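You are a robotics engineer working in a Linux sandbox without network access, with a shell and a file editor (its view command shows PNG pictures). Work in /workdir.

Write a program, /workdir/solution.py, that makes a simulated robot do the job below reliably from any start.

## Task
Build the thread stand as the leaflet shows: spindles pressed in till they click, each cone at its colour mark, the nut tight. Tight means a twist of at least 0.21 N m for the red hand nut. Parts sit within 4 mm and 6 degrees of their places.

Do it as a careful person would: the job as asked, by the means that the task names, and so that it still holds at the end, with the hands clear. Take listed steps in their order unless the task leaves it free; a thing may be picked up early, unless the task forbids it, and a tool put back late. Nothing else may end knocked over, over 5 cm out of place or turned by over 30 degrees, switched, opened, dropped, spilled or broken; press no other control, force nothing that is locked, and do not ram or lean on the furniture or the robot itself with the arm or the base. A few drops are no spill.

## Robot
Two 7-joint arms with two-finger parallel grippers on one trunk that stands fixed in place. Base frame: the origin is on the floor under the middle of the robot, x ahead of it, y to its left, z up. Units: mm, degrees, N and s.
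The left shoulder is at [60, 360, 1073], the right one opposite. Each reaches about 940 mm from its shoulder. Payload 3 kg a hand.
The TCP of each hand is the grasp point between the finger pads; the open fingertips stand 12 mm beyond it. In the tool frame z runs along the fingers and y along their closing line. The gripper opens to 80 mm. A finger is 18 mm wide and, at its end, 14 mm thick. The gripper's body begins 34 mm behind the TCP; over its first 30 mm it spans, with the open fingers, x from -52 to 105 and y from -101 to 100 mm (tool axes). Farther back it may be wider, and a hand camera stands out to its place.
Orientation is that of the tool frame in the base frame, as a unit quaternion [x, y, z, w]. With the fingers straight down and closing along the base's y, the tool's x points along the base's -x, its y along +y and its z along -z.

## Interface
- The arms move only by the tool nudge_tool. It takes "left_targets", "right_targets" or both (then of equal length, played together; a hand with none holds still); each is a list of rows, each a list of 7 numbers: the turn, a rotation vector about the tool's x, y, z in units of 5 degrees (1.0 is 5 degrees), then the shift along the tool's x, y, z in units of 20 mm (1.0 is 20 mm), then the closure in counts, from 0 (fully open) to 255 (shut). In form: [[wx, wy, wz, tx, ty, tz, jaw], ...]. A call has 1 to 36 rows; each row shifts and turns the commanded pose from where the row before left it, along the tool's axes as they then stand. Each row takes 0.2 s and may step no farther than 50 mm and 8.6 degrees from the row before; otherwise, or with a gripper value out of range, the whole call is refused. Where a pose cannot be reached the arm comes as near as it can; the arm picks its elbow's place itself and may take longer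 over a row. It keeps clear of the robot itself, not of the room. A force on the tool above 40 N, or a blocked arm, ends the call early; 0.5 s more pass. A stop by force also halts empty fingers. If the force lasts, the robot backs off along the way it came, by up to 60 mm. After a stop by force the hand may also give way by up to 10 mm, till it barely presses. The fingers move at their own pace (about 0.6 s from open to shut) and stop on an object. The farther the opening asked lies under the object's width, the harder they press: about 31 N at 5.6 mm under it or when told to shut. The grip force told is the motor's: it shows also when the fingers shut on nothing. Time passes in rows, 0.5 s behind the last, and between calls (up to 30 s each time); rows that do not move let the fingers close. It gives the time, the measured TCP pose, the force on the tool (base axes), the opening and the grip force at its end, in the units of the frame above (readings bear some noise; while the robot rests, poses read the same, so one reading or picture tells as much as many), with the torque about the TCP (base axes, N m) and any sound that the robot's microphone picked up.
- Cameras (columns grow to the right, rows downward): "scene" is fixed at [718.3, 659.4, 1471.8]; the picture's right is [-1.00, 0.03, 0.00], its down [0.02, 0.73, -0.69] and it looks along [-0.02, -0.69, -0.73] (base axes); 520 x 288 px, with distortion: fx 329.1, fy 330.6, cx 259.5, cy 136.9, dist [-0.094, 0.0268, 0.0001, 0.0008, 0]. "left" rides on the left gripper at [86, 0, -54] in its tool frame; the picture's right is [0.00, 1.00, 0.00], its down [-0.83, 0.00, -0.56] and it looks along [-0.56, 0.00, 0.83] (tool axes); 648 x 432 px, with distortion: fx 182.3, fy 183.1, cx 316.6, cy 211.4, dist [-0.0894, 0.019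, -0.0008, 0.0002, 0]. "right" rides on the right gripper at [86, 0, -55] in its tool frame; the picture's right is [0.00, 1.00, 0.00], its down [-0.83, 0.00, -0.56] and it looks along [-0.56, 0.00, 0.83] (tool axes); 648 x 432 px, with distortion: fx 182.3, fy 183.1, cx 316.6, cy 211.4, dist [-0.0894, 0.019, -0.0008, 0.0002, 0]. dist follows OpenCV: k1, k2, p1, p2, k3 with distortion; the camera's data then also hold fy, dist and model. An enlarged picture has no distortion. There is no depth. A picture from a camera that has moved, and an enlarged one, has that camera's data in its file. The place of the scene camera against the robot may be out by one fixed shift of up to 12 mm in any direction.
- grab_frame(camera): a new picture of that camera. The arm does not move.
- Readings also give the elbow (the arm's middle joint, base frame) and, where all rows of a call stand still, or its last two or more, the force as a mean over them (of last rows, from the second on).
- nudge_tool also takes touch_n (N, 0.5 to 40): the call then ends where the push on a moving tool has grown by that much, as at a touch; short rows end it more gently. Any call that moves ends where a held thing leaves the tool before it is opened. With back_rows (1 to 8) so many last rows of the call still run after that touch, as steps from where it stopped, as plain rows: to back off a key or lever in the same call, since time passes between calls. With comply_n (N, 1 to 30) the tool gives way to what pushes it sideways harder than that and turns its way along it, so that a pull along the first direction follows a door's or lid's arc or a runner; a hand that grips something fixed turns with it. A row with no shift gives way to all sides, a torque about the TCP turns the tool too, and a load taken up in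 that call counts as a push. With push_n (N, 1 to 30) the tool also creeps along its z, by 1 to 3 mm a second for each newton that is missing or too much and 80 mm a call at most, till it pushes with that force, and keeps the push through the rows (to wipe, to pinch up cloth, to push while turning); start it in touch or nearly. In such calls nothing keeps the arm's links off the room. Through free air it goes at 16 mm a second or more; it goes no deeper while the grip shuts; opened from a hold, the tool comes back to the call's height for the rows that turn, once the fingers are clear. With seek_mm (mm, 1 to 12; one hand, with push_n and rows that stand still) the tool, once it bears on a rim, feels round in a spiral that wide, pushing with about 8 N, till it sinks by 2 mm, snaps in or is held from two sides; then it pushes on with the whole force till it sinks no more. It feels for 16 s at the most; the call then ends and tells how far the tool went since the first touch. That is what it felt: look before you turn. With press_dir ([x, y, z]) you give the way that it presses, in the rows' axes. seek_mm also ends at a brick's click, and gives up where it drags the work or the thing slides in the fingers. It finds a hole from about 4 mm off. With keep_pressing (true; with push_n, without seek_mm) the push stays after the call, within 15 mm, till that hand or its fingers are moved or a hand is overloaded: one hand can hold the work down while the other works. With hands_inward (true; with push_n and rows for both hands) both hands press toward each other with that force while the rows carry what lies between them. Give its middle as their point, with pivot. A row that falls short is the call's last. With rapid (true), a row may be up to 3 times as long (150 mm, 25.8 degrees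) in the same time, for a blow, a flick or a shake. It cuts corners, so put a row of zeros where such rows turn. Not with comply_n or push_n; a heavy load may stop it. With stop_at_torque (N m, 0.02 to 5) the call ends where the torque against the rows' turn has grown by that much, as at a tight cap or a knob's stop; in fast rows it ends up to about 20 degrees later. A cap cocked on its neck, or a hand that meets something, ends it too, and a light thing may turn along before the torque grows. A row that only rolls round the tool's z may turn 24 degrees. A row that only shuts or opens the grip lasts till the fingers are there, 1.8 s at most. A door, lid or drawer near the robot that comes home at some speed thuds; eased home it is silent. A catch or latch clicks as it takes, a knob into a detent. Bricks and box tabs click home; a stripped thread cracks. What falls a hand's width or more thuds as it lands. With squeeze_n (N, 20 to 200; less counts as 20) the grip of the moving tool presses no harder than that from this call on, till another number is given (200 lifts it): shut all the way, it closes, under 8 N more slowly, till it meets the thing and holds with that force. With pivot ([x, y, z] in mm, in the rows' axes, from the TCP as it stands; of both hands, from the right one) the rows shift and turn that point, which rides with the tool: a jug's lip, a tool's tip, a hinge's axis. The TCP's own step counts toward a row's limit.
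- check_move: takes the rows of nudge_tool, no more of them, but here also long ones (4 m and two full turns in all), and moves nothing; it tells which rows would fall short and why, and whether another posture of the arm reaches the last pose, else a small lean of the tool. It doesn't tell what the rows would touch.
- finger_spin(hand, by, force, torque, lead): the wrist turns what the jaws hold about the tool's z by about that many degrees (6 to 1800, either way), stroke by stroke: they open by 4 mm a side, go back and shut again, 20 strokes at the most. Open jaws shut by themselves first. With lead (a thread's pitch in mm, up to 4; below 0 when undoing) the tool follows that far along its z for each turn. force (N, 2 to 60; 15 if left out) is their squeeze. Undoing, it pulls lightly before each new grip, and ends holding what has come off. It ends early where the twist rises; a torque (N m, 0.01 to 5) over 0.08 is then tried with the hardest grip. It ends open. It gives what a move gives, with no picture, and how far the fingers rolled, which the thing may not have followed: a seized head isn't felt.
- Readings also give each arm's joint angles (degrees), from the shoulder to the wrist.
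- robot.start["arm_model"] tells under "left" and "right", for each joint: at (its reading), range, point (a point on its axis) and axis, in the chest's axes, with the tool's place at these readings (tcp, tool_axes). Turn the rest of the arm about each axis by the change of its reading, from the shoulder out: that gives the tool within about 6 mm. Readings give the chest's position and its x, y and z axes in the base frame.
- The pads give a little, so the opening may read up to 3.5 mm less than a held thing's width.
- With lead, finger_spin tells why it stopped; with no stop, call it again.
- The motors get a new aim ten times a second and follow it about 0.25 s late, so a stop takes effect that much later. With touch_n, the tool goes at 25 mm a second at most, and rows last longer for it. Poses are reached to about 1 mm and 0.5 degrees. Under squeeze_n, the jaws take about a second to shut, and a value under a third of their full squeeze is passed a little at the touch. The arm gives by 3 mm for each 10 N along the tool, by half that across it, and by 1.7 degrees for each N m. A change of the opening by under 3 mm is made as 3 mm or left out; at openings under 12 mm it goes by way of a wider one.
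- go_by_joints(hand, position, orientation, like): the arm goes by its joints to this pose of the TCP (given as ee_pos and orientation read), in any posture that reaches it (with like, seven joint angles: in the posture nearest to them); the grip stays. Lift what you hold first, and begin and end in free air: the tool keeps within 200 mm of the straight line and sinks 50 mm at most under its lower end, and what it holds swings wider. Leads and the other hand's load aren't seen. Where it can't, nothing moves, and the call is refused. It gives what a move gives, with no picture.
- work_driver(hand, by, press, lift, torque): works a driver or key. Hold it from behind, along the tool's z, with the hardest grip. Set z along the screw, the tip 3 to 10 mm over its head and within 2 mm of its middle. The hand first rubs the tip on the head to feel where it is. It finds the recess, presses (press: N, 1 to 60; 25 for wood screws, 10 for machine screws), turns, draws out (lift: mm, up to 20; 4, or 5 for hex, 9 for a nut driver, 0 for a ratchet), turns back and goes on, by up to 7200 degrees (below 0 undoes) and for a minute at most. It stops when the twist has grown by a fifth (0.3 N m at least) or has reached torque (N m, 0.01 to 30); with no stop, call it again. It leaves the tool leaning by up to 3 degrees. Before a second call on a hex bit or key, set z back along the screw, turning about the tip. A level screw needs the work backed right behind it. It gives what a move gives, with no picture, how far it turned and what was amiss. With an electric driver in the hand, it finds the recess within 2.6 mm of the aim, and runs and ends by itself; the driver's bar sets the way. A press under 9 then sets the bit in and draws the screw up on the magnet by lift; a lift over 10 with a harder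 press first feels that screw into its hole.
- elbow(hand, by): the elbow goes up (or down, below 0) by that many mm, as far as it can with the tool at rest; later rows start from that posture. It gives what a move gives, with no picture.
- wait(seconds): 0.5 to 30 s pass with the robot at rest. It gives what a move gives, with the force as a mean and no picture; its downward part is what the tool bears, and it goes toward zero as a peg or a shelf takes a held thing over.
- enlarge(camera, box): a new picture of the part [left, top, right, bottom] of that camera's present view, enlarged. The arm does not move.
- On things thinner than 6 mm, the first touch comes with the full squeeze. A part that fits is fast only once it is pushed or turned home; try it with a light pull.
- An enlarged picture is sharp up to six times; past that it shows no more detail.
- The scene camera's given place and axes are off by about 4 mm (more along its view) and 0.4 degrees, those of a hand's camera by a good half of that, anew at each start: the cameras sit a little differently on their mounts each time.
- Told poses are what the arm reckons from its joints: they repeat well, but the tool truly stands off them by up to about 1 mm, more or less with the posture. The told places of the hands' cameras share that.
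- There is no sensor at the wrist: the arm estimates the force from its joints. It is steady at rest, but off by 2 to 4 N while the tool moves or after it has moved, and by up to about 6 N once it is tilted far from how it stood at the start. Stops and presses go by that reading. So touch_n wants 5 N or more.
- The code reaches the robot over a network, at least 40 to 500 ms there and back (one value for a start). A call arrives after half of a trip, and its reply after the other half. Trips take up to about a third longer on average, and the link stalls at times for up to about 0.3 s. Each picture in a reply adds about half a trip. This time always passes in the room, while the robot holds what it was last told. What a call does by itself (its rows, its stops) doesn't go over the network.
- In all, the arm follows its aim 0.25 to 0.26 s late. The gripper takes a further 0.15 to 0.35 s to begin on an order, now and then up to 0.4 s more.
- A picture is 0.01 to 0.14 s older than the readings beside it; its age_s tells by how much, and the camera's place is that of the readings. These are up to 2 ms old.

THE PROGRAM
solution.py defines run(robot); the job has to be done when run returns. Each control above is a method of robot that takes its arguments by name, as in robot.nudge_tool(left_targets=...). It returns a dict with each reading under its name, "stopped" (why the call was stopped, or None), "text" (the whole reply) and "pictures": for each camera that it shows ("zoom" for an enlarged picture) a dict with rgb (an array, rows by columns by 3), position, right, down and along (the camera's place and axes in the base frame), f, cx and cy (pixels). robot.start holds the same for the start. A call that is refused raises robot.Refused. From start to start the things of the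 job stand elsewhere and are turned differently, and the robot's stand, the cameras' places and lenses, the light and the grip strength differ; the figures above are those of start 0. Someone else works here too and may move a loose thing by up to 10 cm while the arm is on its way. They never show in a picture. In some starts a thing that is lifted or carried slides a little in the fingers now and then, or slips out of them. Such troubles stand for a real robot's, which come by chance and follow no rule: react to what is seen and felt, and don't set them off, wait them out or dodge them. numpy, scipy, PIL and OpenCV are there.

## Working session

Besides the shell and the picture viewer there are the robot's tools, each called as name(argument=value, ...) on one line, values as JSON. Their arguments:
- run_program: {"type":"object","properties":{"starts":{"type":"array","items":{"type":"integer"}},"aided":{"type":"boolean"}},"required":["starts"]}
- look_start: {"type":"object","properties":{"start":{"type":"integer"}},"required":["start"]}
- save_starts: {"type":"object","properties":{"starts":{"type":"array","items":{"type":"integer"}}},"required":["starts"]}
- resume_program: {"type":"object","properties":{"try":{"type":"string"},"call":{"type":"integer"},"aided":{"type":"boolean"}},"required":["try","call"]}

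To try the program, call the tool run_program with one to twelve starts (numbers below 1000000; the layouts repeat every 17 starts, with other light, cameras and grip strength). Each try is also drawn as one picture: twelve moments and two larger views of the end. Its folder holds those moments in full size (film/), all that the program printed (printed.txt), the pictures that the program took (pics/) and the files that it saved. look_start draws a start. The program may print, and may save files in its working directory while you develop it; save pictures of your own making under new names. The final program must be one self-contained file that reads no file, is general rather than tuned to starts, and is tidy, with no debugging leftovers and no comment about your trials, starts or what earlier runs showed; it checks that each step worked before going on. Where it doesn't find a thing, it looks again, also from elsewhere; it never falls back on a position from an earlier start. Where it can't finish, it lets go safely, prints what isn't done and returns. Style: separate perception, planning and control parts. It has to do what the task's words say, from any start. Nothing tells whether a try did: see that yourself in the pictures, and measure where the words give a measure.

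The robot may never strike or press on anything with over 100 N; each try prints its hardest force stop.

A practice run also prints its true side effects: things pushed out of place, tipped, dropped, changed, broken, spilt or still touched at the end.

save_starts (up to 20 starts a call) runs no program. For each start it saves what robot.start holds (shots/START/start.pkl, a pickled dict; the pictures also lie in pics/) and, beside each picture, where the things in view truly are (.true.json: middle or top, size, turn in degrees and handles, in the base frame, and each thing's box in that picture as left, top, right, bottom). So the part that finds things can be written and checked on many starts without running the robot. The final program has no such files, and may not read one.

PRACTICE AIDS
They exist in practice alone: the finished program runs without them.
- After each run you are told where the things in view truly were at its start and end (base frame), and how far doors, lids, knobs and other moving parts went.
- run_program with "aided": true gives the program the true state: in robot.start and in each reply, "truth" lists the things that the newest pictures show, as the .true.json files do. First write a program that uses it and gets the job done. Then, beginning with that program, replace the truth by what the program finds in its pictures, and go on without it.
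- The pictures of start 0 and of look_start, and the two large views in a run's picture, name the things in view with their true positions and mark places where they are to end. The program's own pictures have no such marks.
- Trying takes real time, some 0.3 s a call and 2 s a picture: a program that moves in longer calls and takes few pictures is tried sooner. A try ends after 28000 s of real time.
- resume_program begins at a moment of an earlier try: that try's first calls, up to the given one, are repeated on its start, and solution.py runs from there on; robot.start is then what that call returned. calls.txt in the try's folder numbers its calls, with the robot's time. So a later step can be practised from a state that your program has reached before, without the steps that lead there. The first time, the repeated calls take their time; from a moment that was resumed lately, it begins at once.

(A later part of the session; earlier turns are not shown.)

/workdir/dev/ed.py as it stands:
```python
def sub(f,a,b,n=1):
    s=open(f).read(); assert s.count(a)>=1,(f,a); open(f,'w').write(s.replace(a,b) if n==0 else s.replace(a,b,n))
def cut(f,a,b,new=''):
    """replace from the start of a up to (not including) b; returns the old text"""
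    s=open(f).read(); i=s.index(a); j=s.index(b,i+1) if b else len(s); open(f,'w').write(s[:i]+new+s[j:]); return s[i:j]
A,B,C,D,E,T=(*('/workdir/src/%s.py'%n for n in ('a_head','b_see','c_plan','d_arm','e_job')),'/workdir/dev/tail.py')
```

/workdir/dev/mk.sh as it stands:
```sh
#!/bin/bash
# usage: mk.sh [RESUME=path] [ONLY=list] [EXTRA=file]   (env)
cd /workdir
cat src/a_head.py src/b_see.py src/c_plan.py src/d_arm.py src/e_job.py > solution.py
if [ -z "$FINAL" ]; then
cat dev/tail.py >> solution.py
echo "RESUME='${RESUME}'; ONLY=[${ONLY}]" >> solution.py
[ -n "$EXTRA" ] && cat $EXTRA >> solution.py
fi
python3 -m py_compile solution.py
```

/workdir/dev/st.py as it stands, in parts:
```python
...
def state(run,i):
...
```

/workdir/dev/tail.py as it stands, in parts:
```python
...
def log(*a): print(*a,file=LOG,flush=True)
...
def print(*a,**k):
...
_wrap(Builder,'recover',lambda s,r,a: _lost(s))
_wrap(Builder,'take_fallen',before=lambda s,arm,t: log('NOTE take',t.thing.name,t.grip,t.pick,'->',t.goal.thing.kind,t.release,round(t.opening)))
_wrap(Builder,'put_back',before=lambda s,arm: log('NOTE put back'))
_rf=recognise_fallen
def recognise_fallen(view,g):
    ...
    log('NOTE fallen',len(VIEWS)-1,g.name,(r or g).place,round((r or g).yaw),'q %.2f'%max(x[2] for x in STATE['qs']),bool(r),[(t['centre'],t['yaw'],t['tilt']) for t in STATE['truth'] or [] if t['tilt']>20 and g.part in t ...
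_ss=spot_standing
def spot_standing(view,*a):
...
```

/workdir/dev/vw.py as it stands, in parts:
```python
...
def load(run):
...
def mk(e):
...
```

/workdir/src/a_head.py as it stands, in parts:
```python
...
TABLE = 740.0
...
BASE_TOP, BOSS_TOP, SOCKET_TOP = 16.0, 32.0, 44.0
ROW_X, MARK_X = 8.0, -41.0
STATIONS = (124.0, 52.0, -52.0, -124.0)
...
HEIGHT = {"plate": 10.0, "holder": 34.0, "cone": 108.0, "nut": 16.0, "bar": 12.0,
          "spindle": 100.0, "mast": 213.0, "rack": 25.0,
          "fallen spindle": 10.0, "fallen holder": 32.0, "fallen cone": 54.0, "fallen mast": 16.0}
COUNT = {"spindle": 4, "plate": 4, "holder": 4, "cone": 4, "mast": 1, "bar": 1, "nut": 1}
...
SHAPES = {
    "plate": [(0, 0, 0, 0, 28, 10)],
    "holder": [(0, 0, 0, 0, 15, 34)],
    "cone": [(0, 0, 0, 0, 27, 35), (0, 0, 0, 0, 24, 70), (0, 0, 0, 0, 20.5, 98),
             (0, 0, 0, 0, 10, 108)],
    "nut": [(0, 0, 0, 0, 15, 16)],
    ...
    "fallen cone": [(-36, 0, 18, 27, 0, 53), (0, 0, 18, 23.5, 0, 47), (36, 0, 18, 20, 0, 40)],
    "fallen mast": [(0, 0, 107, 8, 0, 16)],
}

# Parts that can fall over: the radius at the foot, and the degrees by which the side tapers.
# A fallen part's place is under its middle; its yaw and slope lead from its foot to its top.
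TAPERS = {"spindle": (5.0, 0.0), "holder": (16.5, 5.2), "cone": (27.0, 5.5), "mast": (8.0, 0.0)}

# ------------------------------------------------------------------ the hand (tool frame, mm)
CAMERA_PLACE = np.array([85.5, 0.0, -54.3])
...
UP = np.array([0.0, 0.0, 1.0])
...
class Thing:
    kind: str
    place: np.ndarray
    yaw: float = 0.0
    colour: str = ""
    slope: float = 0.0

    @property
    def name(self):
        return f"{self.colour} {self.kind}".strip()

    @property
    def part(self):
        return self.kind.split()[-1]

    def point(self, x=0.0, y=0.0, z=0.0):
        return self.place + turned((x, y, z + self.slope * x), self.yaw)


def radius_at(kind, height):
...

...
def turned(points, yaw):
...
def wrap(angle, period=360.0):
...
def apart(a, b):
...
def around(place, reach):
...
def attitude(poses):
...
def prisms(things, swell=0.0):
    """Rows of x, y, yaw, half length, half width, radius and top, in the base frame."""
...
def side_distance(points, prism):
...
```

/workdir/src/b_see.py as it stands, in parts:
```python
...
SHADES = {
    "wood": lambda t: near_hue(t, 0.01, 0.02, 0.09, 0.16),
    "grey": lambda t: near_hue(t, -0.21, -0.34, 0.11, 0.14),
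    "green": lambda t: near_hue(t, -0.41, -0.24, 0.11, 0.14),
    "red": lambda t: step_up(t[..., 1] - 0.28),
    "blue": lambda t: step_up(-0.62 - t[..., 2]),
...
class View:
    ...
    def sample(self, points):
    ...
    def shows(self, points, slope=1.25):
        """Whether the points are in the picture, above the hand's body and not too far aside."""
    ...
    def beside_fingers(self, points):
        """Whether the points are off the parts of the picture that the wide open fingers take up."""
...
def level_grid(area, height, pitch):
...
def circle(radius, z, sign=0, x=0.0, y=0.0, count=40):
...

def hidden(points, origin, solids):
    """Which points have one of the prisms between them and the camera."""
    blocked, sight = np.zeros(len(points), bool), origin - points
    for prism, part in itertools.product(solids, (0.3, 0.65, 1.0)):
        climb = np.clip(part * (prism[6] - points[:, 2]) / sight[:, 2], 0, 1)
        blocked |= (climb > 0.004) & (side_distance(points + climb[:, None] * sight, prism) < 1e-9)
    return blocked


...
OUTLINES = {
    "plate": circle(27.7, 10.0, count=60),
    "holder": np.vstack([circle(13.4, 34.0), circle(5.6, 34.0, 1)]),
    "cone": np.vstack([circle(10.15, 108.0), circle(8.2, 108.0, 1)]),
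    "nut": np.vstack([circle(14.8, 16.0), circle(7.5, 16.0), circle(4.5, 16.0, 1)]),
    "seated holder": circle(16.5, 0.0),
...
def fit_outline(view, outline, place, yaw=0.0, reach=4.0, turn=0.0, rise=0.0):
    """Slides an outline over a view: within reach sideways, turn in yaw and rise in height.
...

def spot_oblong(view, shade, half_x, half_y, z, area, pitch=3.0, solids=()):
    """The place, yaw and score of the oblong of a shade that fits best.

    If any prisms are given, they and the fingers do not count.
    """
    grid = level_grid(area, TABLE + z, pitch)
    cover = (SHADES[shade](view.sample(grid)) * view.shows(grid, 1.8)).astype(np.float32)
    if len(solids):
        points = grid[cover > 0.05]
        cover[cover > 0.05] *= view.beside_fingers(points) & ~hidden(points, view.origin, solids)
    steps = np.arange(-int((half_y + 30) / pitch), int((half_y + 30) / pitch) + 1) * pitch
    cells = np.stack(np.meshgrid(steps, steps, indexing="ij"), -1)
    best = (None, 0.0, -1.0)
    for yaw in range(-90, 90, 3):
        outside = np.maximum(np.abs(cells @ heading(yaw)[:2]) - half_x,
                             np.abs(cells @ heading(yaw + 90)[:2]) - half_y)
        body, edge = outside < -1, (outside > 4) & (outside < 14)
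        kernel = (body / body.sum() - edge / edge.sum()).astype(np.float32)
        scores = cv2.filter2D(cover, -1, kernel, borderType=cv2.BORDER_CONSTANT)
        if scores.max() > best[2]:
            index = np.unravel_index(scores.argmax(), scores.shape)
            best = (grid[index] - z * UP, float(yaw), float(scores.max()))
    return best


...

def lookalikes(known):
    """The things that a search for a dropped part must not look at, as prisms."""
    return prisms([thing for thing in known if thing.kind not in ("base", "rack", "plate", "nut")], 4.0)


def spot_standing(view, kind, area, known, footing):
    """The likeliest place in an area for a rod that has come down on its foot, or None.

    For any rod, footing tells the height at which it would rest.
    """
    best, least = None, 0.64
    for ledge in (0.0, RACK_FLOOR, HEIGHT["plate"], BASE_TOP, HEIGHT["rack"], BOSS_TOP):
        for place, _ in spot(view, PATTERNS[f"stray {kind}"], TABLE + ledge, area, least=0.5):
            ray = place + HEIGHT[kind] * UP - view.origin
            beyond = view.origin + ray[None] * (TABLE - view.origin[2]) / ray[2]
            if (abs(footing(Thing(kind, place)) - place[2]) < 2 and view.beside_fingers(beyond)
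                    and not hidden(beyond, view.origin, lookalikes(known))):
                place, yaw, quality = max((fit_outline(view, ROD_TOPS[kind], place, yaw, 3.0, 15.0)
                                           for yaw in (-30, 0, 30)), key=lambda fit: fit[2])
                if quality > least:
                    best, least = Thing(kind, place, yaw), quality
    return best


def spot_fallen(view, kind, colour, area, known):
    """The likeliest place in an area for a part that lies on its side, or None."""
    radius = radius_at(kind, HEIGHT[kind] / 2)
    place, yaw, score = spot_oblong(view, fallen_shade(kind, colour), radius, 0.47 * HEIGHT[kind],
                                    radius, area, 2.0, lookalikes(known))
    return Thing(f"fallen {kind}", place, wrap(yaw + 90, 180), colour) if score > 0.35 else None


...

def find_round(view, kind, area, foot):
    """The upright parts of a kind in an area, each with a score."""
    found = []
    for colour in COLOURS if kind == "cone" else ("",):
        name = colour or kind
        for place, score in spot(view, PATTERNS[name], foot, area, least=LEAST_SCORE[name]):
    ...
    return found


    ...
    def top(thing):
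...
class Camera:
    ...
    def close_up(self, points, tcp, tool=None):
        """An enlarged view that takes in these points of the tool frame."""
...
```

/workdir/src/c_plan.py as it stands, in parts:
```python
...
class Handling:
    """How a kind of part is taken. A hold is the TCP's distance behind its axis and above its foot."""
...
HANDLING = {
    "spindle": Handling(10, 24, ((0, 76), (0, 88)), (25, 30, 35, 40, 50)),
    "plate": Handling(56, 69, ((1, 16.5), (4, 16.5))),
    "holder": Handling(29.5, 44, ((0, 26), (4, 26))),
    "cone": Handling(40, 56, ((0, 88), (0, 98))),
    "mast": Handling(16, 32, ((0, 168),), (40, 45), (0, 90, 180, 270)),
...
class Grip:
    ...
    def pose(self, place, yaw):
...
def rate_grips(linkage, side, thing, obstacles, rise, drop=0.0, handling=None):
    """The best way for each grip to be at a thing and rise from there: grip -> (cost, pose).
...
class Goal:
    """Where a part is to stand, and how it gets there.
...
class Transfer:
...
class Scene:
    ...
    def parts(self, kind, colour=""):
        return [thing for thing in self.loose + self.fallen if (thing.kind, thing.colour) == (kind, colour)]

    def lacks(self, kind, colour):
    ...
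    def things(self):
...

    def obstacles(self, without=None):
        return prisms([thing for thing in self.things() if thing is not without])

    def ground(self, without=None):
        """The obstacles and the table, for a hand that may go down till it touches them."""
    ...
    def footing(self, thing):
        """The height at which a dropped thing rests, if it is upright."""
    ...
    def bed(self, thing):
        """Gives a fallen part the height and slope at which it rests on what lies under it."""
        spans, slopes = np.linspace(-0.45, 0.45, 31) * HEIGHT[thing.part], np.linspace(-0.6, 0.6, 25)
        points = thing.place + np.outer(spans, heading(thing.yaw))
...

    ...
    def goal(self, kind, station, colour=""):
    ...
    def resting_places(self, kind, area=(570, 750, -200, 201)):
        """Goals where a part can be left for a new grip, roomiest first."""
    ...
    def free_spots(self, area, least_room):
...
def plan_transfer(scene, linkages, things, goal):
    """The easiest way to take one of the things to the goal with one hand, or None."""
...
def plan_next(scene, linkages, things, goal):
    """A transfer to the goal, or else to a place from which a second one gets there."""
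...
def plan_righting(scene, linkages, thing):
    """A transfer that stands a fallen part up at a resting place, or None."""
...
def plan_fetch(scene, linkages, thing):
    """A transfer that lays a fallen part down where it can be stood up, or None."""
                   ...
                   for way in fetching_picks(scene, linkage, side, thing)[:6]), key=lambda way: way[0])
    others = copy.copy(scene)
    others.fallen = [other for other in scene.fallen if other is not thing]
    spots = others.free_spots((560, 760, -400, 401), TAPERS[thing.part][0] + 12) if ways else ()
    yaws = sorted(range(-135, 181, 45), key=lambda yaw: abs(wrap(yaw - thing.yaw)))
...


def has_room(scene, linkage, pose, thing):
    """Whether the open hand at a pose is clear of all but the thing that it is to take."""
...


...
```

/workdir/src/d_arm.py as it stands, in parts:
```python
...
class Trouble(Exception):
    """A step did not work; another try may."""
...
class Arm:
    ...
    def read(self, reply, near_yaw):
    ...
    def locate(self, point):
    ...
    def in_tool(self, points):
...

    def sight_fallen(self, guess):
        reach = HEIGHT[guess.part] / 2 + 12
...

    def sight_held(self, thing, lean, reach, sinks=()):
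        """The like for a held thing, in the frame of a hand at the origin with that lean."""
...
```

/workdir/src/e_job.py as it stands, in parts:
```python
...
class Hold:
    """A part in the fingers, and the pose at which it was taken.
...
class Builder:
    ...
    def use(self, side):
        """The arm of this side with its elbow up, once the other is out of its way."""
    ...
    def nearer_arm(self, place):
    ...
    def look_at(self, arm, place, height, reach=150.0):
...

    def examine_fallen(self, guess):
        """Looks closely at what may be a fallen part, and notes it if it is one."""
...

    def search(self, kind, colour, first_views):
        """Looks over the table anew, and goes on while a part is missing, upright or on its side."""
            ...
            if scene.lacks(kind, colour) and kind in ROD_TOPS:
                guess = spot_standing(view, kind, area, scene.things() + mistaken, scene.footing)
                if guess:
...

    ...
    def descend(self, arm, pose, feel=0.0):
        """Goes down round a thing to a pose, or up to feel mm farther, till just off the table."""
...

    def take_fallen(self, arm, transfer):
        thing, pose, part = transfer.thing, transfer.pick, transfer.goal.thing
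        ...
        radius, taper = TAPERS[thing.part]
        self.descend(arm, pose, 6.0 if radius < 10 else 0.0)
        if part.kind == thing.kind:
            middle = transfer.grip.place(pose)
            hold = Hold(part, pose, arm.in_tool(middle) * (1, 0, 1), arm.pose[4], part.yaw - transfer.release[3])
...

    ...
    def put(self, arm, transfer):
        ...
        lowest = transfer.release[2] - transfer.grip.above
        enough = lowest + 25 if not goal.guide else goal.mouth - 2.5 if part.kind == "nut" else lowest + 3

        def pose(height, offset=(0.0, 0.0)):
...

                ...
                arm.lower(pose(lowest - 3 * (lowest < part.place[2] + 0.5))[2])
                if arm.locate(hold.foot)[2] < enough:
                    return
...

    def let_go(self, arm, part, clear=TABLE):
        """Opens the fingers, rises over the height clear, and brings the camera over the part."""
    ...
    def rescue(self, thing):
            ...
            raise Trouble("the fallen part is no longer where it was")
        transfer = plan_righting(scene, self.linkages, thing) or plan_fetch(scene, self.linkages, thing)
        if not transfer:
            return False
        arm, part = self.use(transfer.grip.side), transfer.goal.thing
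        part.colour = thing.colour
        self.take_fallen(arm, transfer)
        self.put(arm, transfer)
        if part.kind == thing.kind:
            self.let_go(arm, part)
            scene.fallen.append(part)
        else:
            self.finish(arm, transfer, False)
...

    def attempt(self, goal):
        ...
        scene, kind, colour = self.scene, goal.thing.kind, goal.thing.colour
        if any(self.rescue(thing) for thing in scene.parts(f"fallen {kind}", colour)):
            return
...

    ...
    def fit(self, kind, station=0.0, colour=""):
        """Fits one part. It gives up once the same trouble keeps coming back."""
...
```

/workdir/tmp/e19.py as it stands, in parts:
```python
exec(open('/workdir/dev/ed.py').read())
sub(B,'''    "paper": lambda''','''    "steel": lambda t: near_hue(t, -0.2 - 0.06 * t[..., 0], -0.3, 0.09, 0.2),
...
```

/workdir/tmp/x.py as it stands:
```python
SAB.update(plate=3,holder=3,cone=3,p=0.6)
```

```bash
cd /workdir && cp -r src tmp/src_029 && cat > tmp/e20.py <<'EOF'
exec(open('/workdir/dev/ed.py').read())
sub(A,'''"fallen spindle": 10.0, "fallen holder": 32.0, "fallen cone": 54.0, "fallen mast": 16.0}''',
'''"fallen spindle": 10.0, "fallen holder": 32.0, "fallen cone": 54.0, "fallen mast": 16.0,
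          "tumbled plate": 56.0, "tumbled holder": 44.0, "tumbled nut": 34.0}''')
sub(A,'''    "fallen mast": [(0, 0, 107, 8, 0, 16)],
''','''    "fallen mast": [(0, 0, 107, 8, 0, 16)],
    "tumbled plate": [(0, 0, 0, 0, 28, 56)],
    "tumbled holder": [(0, 0, 0, 0, 20, 44)],
    "tumbled nut": [(0, 0, 0, 0, 16, 34)],
    "mark": [(0, 0, 6.5, 16, 0, 1)],
''')
cut(A,'# Parts that can fall over','# ------------------------------------------------------------------ the hand','''# Parts that may be dropped: the radius at the foot, and the degrees by which the side tapers.
# A fallen part lies on its side; its yaw and slope lead from its foot to its top.
# A tumbled part is a squat one at any tilt, taken for a ball; it rises along its yaw.
# The place of either is under its middle.
TAPERS = {"spindle": (5.0, 0.0), "holder": (16.5, 5.2), "cone": (27.0, 5.5), "mast": (8.0, 0.0),
          "plate": (27.7, 0.0), "nut": (14.8, 0.0)}
TILTS = {"plate": (0, 20, 35, 50, 65, 78, 90), "nut": (0, 30, 55, 90), "holder": (0, 30, 150, 180)}

''')
sub(A,'''    slope: float = 0.0

''','''    slope: float = 0.0
    tilt: float = 0.0

''')
sub(B,'''def hidden(points''','''def silhouette(kind, tilt, distance):
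    """The edge of a tilted round part about its middle, from straight above, and its bore if that shows."""
    ends = [circle(radius_at(kind, s), s - HEIGHT[kind] / 2)[:, :3] for s in (0, HEIGHT[kind])]
    bore = circle(4.5 if kind == "nut" else 5.6, HEIGHT[kind] / 2 * np.sign(90 - tilt), count=20)
    turn = Rotation.from_euler("y", -tilt, degrees=True)
    ends, bore[:, :3] = turn.apply(np.vstack(ends)), turn.apply(bore[:, :3])
    hull = cv2.convexHull((ends[:, :2] / (1 - ends[:, 2:] / distance)).astype(np.float32))[:, 0]
    lengths = np.cumsum(np.linalg.norm(hull - np.roll(hull, 1, axis=0), axis=1))
    x, y = (np.interp(np.arange(50) * lengths[-1] / 50, lengths, xy, period=lengths[-1]) for xy in hull.T)
    normals = np.c_[np.roll(y, -1) - np.roll(y, 1), np.roll(x, 1) - np.roll(x, -1)]
    edge = np.c_[x, y, 0 * x, normals / np.linalg.norm(normals, axis=1, keepdims=True), 0 * x, 0 * x]
    return np.vstack([edge, bore]) if abs(90 - tilt) > 35 else edge


def hidden(points''')
cut(B,'def spot_oblong(','    steps = np.arange(-int((half_y + 30)','''def shade_map(view, shade, grid, solids=()):
    """How much of a shade each point shows. If any prisms are given, they and the fingers do not count."""
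    cover = (SHADES[shade](view.sample(grid)) * view.shows(grid, 1.8)).astype(np.float32)
    if len(solids):
        points = grid[cover > 0.05]
        cover[cover > 0.05] *= view.beside_fingers(points) & ~hidden(points, view.origin, solids)
    return cover


def spot_oblong(view, shade, half_x, half_y, z, area, pitch=3.0, solids=()):
    """The place, yaw and score of the oblong of a shade that fits best."""
    grid = level_grid(area, TABLE + z, pitch)
    cover = shade_map(view, shade, grid, solids)
''')
cut(B,'def lookalikes(','def spot_standing','''def lookalikes(known, kind):
    """The things that a search for a dropped part must not look at, as prisms."""
    return prisms([thing for thing in known
                   if thing.kind == kind or thing.kind not in ("base", "rack", "plate", "nut")], 4.0)


''')
sub(B,'lookalikes(known))):','lookalikes(known, kind))):')
cut(B,'def spot_fallen(','def find_round','''def dropped_shade(kind, colour):
    return {"plate": "black", "nut": "red"}.get(kind) or {"": "metal", "white": "paper"}.get(colour, colour)


def spot_dropped(view, kind, colour, area, known):
    """The likeliest place in an area for a part that has fallen over or tumbled, or None."""
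    radius, shade, solids = radius_at(kind, HEIGHT[kind] / 2), dropped_shade(kind, colour), lookalikes(known, kind)
    if f"fallen {kind}" in SHAPES:
        place, yaw, score = spot_oblong(view, shade, radius, 0.47 * HEIGHT[kind], radius, area, 2.0, solids)
        return Thing(f"fallen {kind}", place, wrap(yaw + 90, 180), colour) if score > 0.35 else None
    grid = level_grid(area, TABLE + 9.0, 2.0)
    share = cv2.GaussianBlur(shade_map(view, shade, grid, solids), (0, 0), 0.3 * radius)
    place = grid[np.unravel_index(share.argmax(), share.shape)] - 9.0 * UP
    return Thing(f"tumbled {kind}", place) if share.max() > 0.15 else None


def fits_on_side(view, guess):
    """Yields ways in which a part may lie on its side: quality, thing and points on its surface."""
    kind, length = f"fallen {guess.part}", HEIGHT[guess.part]
    turns = {"holder": range(0, 360, 15), "spindle": [0]}.get(guess.part, [0, 180])
    slides = {"holder": [0], "mast": range(-32, 33, 16)}.get(guess.part, [-16, 0, 16])
    for turn, slide in itertools.product(turns, slides) if kind in SHAPES else ():
        place, yaw, quality = fit_outline(view, OUTLINES[kind], guess.point(slide), guess.yaw + turn, 9.0, 6.0)
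        thing = Thing(kind, place, wrap(yaw), guess.colour)
        yield quality, thing, [thing.point(along * length, 0.0, 0.8 * HEIGHT[kind])
                               for along in np.linspace(-0.35, 0.35, 15)]


def fits_tumbled(view, guess):
    """The like for a squat part at any tilt."""
    part, kind = guess.part, f"tumbled {guess.part}"
    for tilt in TILTS.get(part, ()):
        middle = guess.place + UP * (TAPERS[part][0] * np.sin(np.radians(tilt))
                                     + HEIGHT[part] / 2 * abs(np.cos(np.radians(tilt))))
        outline = silhouette(part, tilt, view.origin[2] - middle[2])
        for yaw in range(0, 360, 30) if tilt % 180 else [0]:
            place, yaw, quality = fit_outline(view, outline, middle, yaw, 9.0, 15.0 * bool(tilt % 180), 12.0)
            yield (quality, Thing(kind, place - HEIGHT[kind] / 2 * UP, wrap(yaw), tilt=tilt),
                   place + turned(0.75 * outline[:50, :3], yaw))


def recognise_dropped(view, guess):
    """A fallen or tumbled part as a close-up from straight above shows it, or None."""
    quality, thing, surface = max((*fits_on_side(view, guess), *fits_tumbled(view, guess)), key=lambda fit: fit[0])
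    match = SHADES[dropped_shade(thing.part, thing.colour)](view.sample(surface)).mean()
    return thing if quality > 0.54 and match > 0.5 else None


''')
# planning
sub(C,'''    def obstacles(self, without=None):''','''    def landmarks(self):
        """All that is known to be in sight, with the colour marks."""
        return self.things() + [Thing("mark", self.base.point(MARK_X, station, BASE_TOP), self.base.yaw)
                                for station in STATIONS]

    def dropped(self, kind, colour):
        return [thing for thing in self.fallen if (thing.part, thing.colour) == (kind, colour)]

    def without(self, things):
        others = copy.copy(self)
        others.loose, others.fallen = ([thing for thing in group if thing not in things]
                                       for group in (self.loose, self.fallen))
        return others

    def obstacles(self, without=None):''')
sub(C,"return [thing for thing in self.loose + self.fallen if (thing.kind, thing.colour) == (kind, colour)]","return [thing for thing in self.loose if (thing.kind, thing.colour) == (kind, colour)]")
sub(C,'''        spans, slopes = np.linspace(-0.45''','''        if thing.kind.startswith("tumbled"):
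            return thing
        spans, slopes = np.linspace(-0.45''')
sub(C,'''    others = copy.copy(scene)
    others.fallen = [other for other in scene.fallen if other is not thing]
''','''    others = scene.without([thing])
''')
sub(C,'''def has_room(''','''def plan_tipping(scene, linkages, thing):
    """A transfer that lets a tumbled part come to rest on the free table, or None.

    One that stands on its rim or on its head is tipped over on the way.
    """
    usual, half, tip = HANDLING[thing.part], HEIGHT[thing.kind] / 2, 50 * (thing.tilt > 70)
    faces = (0, 180, 15, 165, 195, 345) if 40 < thing.tilt < 140 else ()
    taking = Handling(usual.width, usual.opening, ((0, half + 3),), (-20, 0, 15) if tip else (0, 15, 30, 45), faces)
    picks = [way for side, linkage in linkages.items()
             for way in rate_grips(linkage, side, thing, scene.ground(thing), 100, 11.0, taking).items()]
    for grip, (cost, pick) in sorted(picks, key=lambda way: way[1][0]):
        putting = Handling(usual.width, usual.opening + 10, ((0, half + 3),), (grip.lean + tip,))
        for spot in scene.without([thing]).free_spots((570, 880, -400, 401), half + 15) if cost < 14 else ():
            laid = Thing(thing.kind, spot + (HEIGHT[thing.part] / 2 - half) * UP)
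            releases = rate_grips(linkages[grip.side], grip.side, laid, scene.ground(thing), 100, 22.0, putting)
            for cost, release in releases.values():
                if cost < 9 and abs(release[3] - pick[3]) < 200:
                    return Transfer(thing, Goal(laid, TABLE), grip, pick, release, usual.opening)
    return None


def plan_rescue(scene, linkages, thing):
    if thing.kind.startswith("tumbled"):
        return plan_tipping(scene, linkages, thing)
    return plan_righting(scene, linkages, thing) or plan_fetch(scene, linkages, thing)


def plan_clearing(scene, linkages, thing, goal):
    """A transfer that takes away one of the neighbours which leave the hand no room at a thing, or None."""
    def gap(other):
        return side_distance(other.place, prisms([thing])[0]) - 0.5 * HEIGHT[other.kind]

    def is_free(scene):
        if thing in scene.fallen:
            return plan_rescue(scene, linkages, thing)
        return plan_next(scene, linkages, [thing], goal)

    near = sorted((other for other in scene.loose if other is not thing and gap(other) < 80
                   and other.kind in ("plate", "holder", "cone", "nut")), key=gap)[:4]
    groups = (group for count in (1, 2, 3) for group in itertools.combinations(near, count))
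    for other in next(group for group in itertools.chain(groups, [near]) if is_free(scene.without(group))) \\
            if near and is_free(scene.without(near)) else ():
        for rest in scene.resting_places(other.kind, (570, 880, -400, 401)):
            transfer = apart(rest.thing.place, thing.place) > 150 and plan_transfer(scene, linkages, [other], rest)
            if transfer:
                return transfer
    return None


def has_room(''')
cut(C,'    groups = (group for count','        for rest in scene.resting_places(other.kind','''    if not near or not is_free(scene.without(near)):
        return None
    groups = (group for count in range(1, len(near)) for group in itertools.combinations(near, count))
    for other in next((group for group in groups if is_free(scene.without(group))), near):
''')
cut(D,'    def sight_fallen(','    def sight_held','''    def sight_dropped(self, guess):
        reach = max(HEIGHT[guess.part], HEIGHT[guess.kind]) / 2 + 12
        points = guess.place + turned([(x, y, 0) for x in (-reach, reach) for y in (-32, 32)], guess.yaw)
        return recognise_dropped(self.camera.close_up(self.in_tool(points), self.pose[:3]), guess)

''')
cut(E,'    def examine_fallen(','    def search(','''    def examine_dropped(self, guess):
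        """Looks closely at what may be a fallen or tumbled part, and notes it if it is one."""
        scene, arm = self.scene, self.nearer_arm(guess.place)
        view = self.look_at(arm, guess.place, TABLE + 135.0 + 0.3 * HEIGHT[guess.part])
        guess = scene.lacks(guess.part, guess.colour) and spot_dropped(
            view, guess.part, guess.colour, around(guess.place, 130), scene.landmarks())
        if not guess:
            return None
        guess.place[2] = scene.footing(guess)
        thing = arm.sight_dropped(scene.bed(guess))
        if thing:
            scene.fallen.append(scene.bed(thing))
        return thing

''')
sub(E,'scene.things() + mistaken','scene.landmarks() + mistaken',0)
sub(E,'spot_fallen(','spot_dropped(',0); sub(E,'examine_fallen(','examine_dropped(',0)
sub(E,'take_fallen(','take_dropped(',0)
sub(E,'''        self.descend(arm, pose, 6.0 if radius < 10 else 0.0)
        if part.kind == thing.kind:
''','''        tumbled = thing.kind.startswith("tumbled")
        self.descend(arm, pose, 6.0 if radius < 10 else 3.0 * tumbled)
        if tumbled:
            level, middle = attitude(transfer.release).inv(), thing.point(z=HEIGHT[thing.kind] / 2)
            foot = arm.in_tool(middle) * (1, 0, 1) - level.apply(HEIGHT[thing.kind] / 2 * UP)
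            hold = Hold(part, pose, foot, transfer.release[4])
        elif part.kind == thing.kind:
''')
sub(E,'''        enough = lowest + 25 if not goal.guide else goal.mouth - 2.5 if part.kind == "nut" else lowest + 3
''','''        enough = goal.mouth - 2.5 if part.kind == "nut" else lowest + 3
''')
sub(E,'if arm.locate(hold.foot)[2] < enough:','if not goal.guide or arm.locate(hold.foot)[2] < enough:')
sub(E,'''        transfer = plan_righting(scene, self.linkages, thing) or plan_fetch(scene, self.linkages, thing)
''','''        transfer = plan_rescue(scene, self.linkages, thing)
''')
sub(E,'''            self.let_go(arm, part)
            scene.fallen.append(part)
''','''            self.let_go(arm, part)
            self.examine_dropped(part)
''')
sub(E,'''for thing in scene.parts(f"fallen {kind}", colour)):''','''for thing in scene.dropped(kind, colour)):''')
sub(E,'''        if not transfer:
            raise Trouble(f"no {goal.thing.name} is to be had")
        arm = self.use(transfer.grip.side)
        transfer.goal.thing.colour = colour
''','''        for thing in things + scene.dropped(kind, colour):
            transfer = transfer or plan_clearing(scene, self.linkages, thing, goal)
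        if not transfer:
            raise Trouble(f"no {goal.thing.name} is to be had")
        arm = self.use(transfer.grip.side)
        transfer.goal.thing.colour = transfer.thing.colour
''')
sub(T,"'take_fallen'","'take_dropped'")
cut(T,'_rf=recognise_fallen','_ss=spot_standing','''_rf=recognise_dropped
def recognise_dropped(view,g):
    STATE['qs']=[]; r=_rf(view,g); VIEWS[-1]['guess']=dict(g.__dict__)
    log('NOTE fallen' if r else ' note fallen',len(VIEWS)-1,(r or g).name,(r or g).place,round((r or g).yaw),(r or g).tilt,'q %.2f'%max(x[2] for x in STATE['qs']),bool(r),[(t['centre'],t['yaw'],t['tilt']) for t in STATE['truth'] or [] if g.part in t['name'] and apart(t['centre'],g.place)<40]); return r
''')
EOF
python3 tmp/e20.py && dev/mk.sh && cat > tmp/t_lump.py <<'EOF'
import sys; a=sys.argv[1:]; sys.argv=['x']
exec(open('/workdir/dev/st.py').read())
for run,ids in (('029_start6',(31,32,34,35,36,37,38)),('029_start0',(42,43,61,62,63,64)),('029_start4',(41,42,59,60,61)),('029_start11',(31,32,36,37,72,73,74,75)),('029_start13',(31,32,67,68,69))):
    E=load(run); sc,_=state(run,4)
    for i in ids:
        v=mk(E[i])
        if v.dist is None: continue
        T=[t for t in E[i]['truth'] if 'plate' in t['name']]
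        sc.loose=[t for t in sc.loose if t.kind!='plate']+[Thing('plate',np.r_[t['centre'][:2],t['centre'][2]-5.]) for t in T if t['tilt']==0 and (t['centre'][1]<-150 and t['centre'][2]==745 or t['centre'][2]==777)]
        out=[]; mis=[]
        for k in range(3):
            area=around(v.origin,330); known=sc.landmarks()+mis
            grid=level_grid(area,TABLE+9,2.); sh=cv2.GaussianBlur(shade_map(v,'black',grid,lookalikes(known,'plate')),(0,0),8.3)
            g=spot_dropped(v,'plate','',area,known)
            if not g: break
            out.append((g.place[:2].round().tolist(),round(float(sh.max()),2))); mis.append(g)
        print(run,i,v.origin.round()[:2],out)
EOF
python3 tmp/t_lump.py
```

```text
029_start6 31 [760. 146.] [([664.0, -72.0], 0.32)]
029_start6 32 [797.  20.] [([602.0, -310.0], 0.75), ([732.0, -214.0], 0.62), ([606.0, -284.0], 0.35)]
029_start6 34 [742. 229.] [([662.0, -75.0], 0.23)]
029_start6 35 [ 746. -230.] [([600.0, -294.0], 0.65), ([766.0, -330.0], 0.63), ([732.0, -216.0], 0.61)]
029_start6 36 [836. 328.] []
029_start6 37 [ 839. -329.] [([766.0, -330.0], 0.64), ([604.0, -294.0], 0.6), ([732.0, -224.0], 0.46)]
029_start6 38 [706.  38.] [([600.0, -292.0], 0.66), ([732.0, -214.0], 0.64), ([662.0, -68.0], 0.43)]
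029_start0 42 [757.  62.] [([750.0, -12.0], 0.6)]
029_start0 43 [805.  12.] [([722.0, -318.0], 0.72), ([638.0, -304.0], 0.7), ([750.0, -8.0], 0.61)]
029_start0 61 [748. 229.] [([748.0, -17.0], 0.56)]
029_start0 62 [ 745. -233.] [([750.0, -2.0], 0.64)]
029_start0 63 [747. 229.] [([748.0, -17.0], 0.54)]
029_start0 64 [ 744. -232.] [([750.0, -2.0], 0.63)]
029_start4 41 [800. 144.] [([784.0, 106.0], 0.63)]
029_start4 42 [820.   9.] [([782.0, 111.0], 0.65), ([732.0, -221.0], 0.6), ([728.0, -321.0], 0.28)]
029_start4 59 [750. 229.] [([786.0, 105.0], 0.63)]
029_start4 60 [ 742. -233.] []
029_start4 61 [750. 230.] [([784.0, 106.0], 0.64)]
029_start11 31 [759. 154.] [([726.0, 90.0], 0.67)]
029_start11 32 [801.  17.] [([726.0, 91.0], 0.66), ([750.0, -213.0], 0.61), ([604.0, -313.0], 0.37)]
029_start11 36 [758. 153.] [([726.0, 89.0], 0.68), ([648.0, -139.0], 0.21)]
029_start11 37 [800.  16.] [([726.0, 92.0], 0.66), ([752.0, -212.0], 0.6)]
029_start11 72 [745. 228.] [([726.0, 88.0], 0.67)]
029_start11 73 [ 743. -227.] [([728.0, 101.0], 0.73), ([726.0, 79.0], 0.21)]
029_start11 74 [838. 329.] []
029_start11 75 [ 838. -328.] []
029_start13 31 [728. 159.] [([710.0, 95.0], 0.66)]
029_start13 32 [784.  20.] [([708.0, 98.0], 0.66), ([704.0, -310.0], 0.53), ([606.0, -222.0], 0.41)]
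029_start13 67 [745. 228.] [([708.0, 94.0], 0.65)]
029_start13 68 [ 747. -231.] [([704.0, 98.0], 0.6)]
029_start13 69 [744. 228.] [([708.0, 94.0], 0.65)]
```

```bash
cd /workdir && echo "SAB.update(plate=5,holder=4,p=0.7)" > tmp/x.py && ONLY=0,1,2,3,4,5,6,7,8,9,10,11 EXTRA=tmp/x.py dev/mk.sh && cat > tmp/t_tip.py <<'EOF'
import sys; sys.argv=['x']
exec(open('/workdir/dev/st.py').read())
import time
for run,pl,tilt,yaw in (('029_start6',(663,-58,745),0,0),('029_start0',(750,-16,761),0,0),('029_start4',(782,109,761),0,0),('029_start11',(725,90,754),20,0),('029_start11',(651,-88,768),90,17),('029_start13',(709,96,756),20,0)):
    sc,L=state(run,7); sc.loose=[t for t in sc.loose if t.kind!='plate']
    t=Thing('tumbled plate',np.array(pl,float)-28*UP,yaw,tilt=tilt); sc.fallen=[t]; t0=time.time()
    r=plan_rescue(sc,L,t); print(run,pl,r and (r.grip,r.pick,r.release),round(time.time()-t0,1))
    if not r:
        r=plan_clearing(sc,L,t,sc.goal('plate',-124.)); print('   clear',r and (r.thing.name,r.thing.place,r.goal.thing.place),round(time.time()-t0,1))
EOF
python3 tmp/t_tip.py
```

```text
029_start6 (663, -58, 745) None 0.7
   clear ('holder', array([ 673.71, -102.5 ,  740.  ]), array([ 570., -210.,  740.])) 5.8
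029_start0 (750, -16, 761) (Grip(side='right', lean=0, behind=0, above=31.0), array([750. , -16. , 768.5,  10. ,   0. ]), array([ 650. , -240. ,  752.5,   10. ,    0. ])) 0.6
029_start4 (782, 109, 761) (Grip(side='left', lean=30, behind=0, above=31.0), array([782.  , 109.  , 771.39, -15.  ,  30.  ]), array([ 570.  , -320.  ,  755.39,  -55.  ,   30.  ])) 1.0Traceback (most recent call last):
  File "/workdir/tmp/t_tip.py", line 5, in <module>
    sc,L=state(run,7); sc.loose=[t for t in sc.loose if t.kind!='plate']
         ~~~~~^^^^^^^
  File "<string>", line 11, in state
FileNotFoundError: [Errno 2] No such file or directory: '/workdir/runs/029_start11/state_07.pkl'
```

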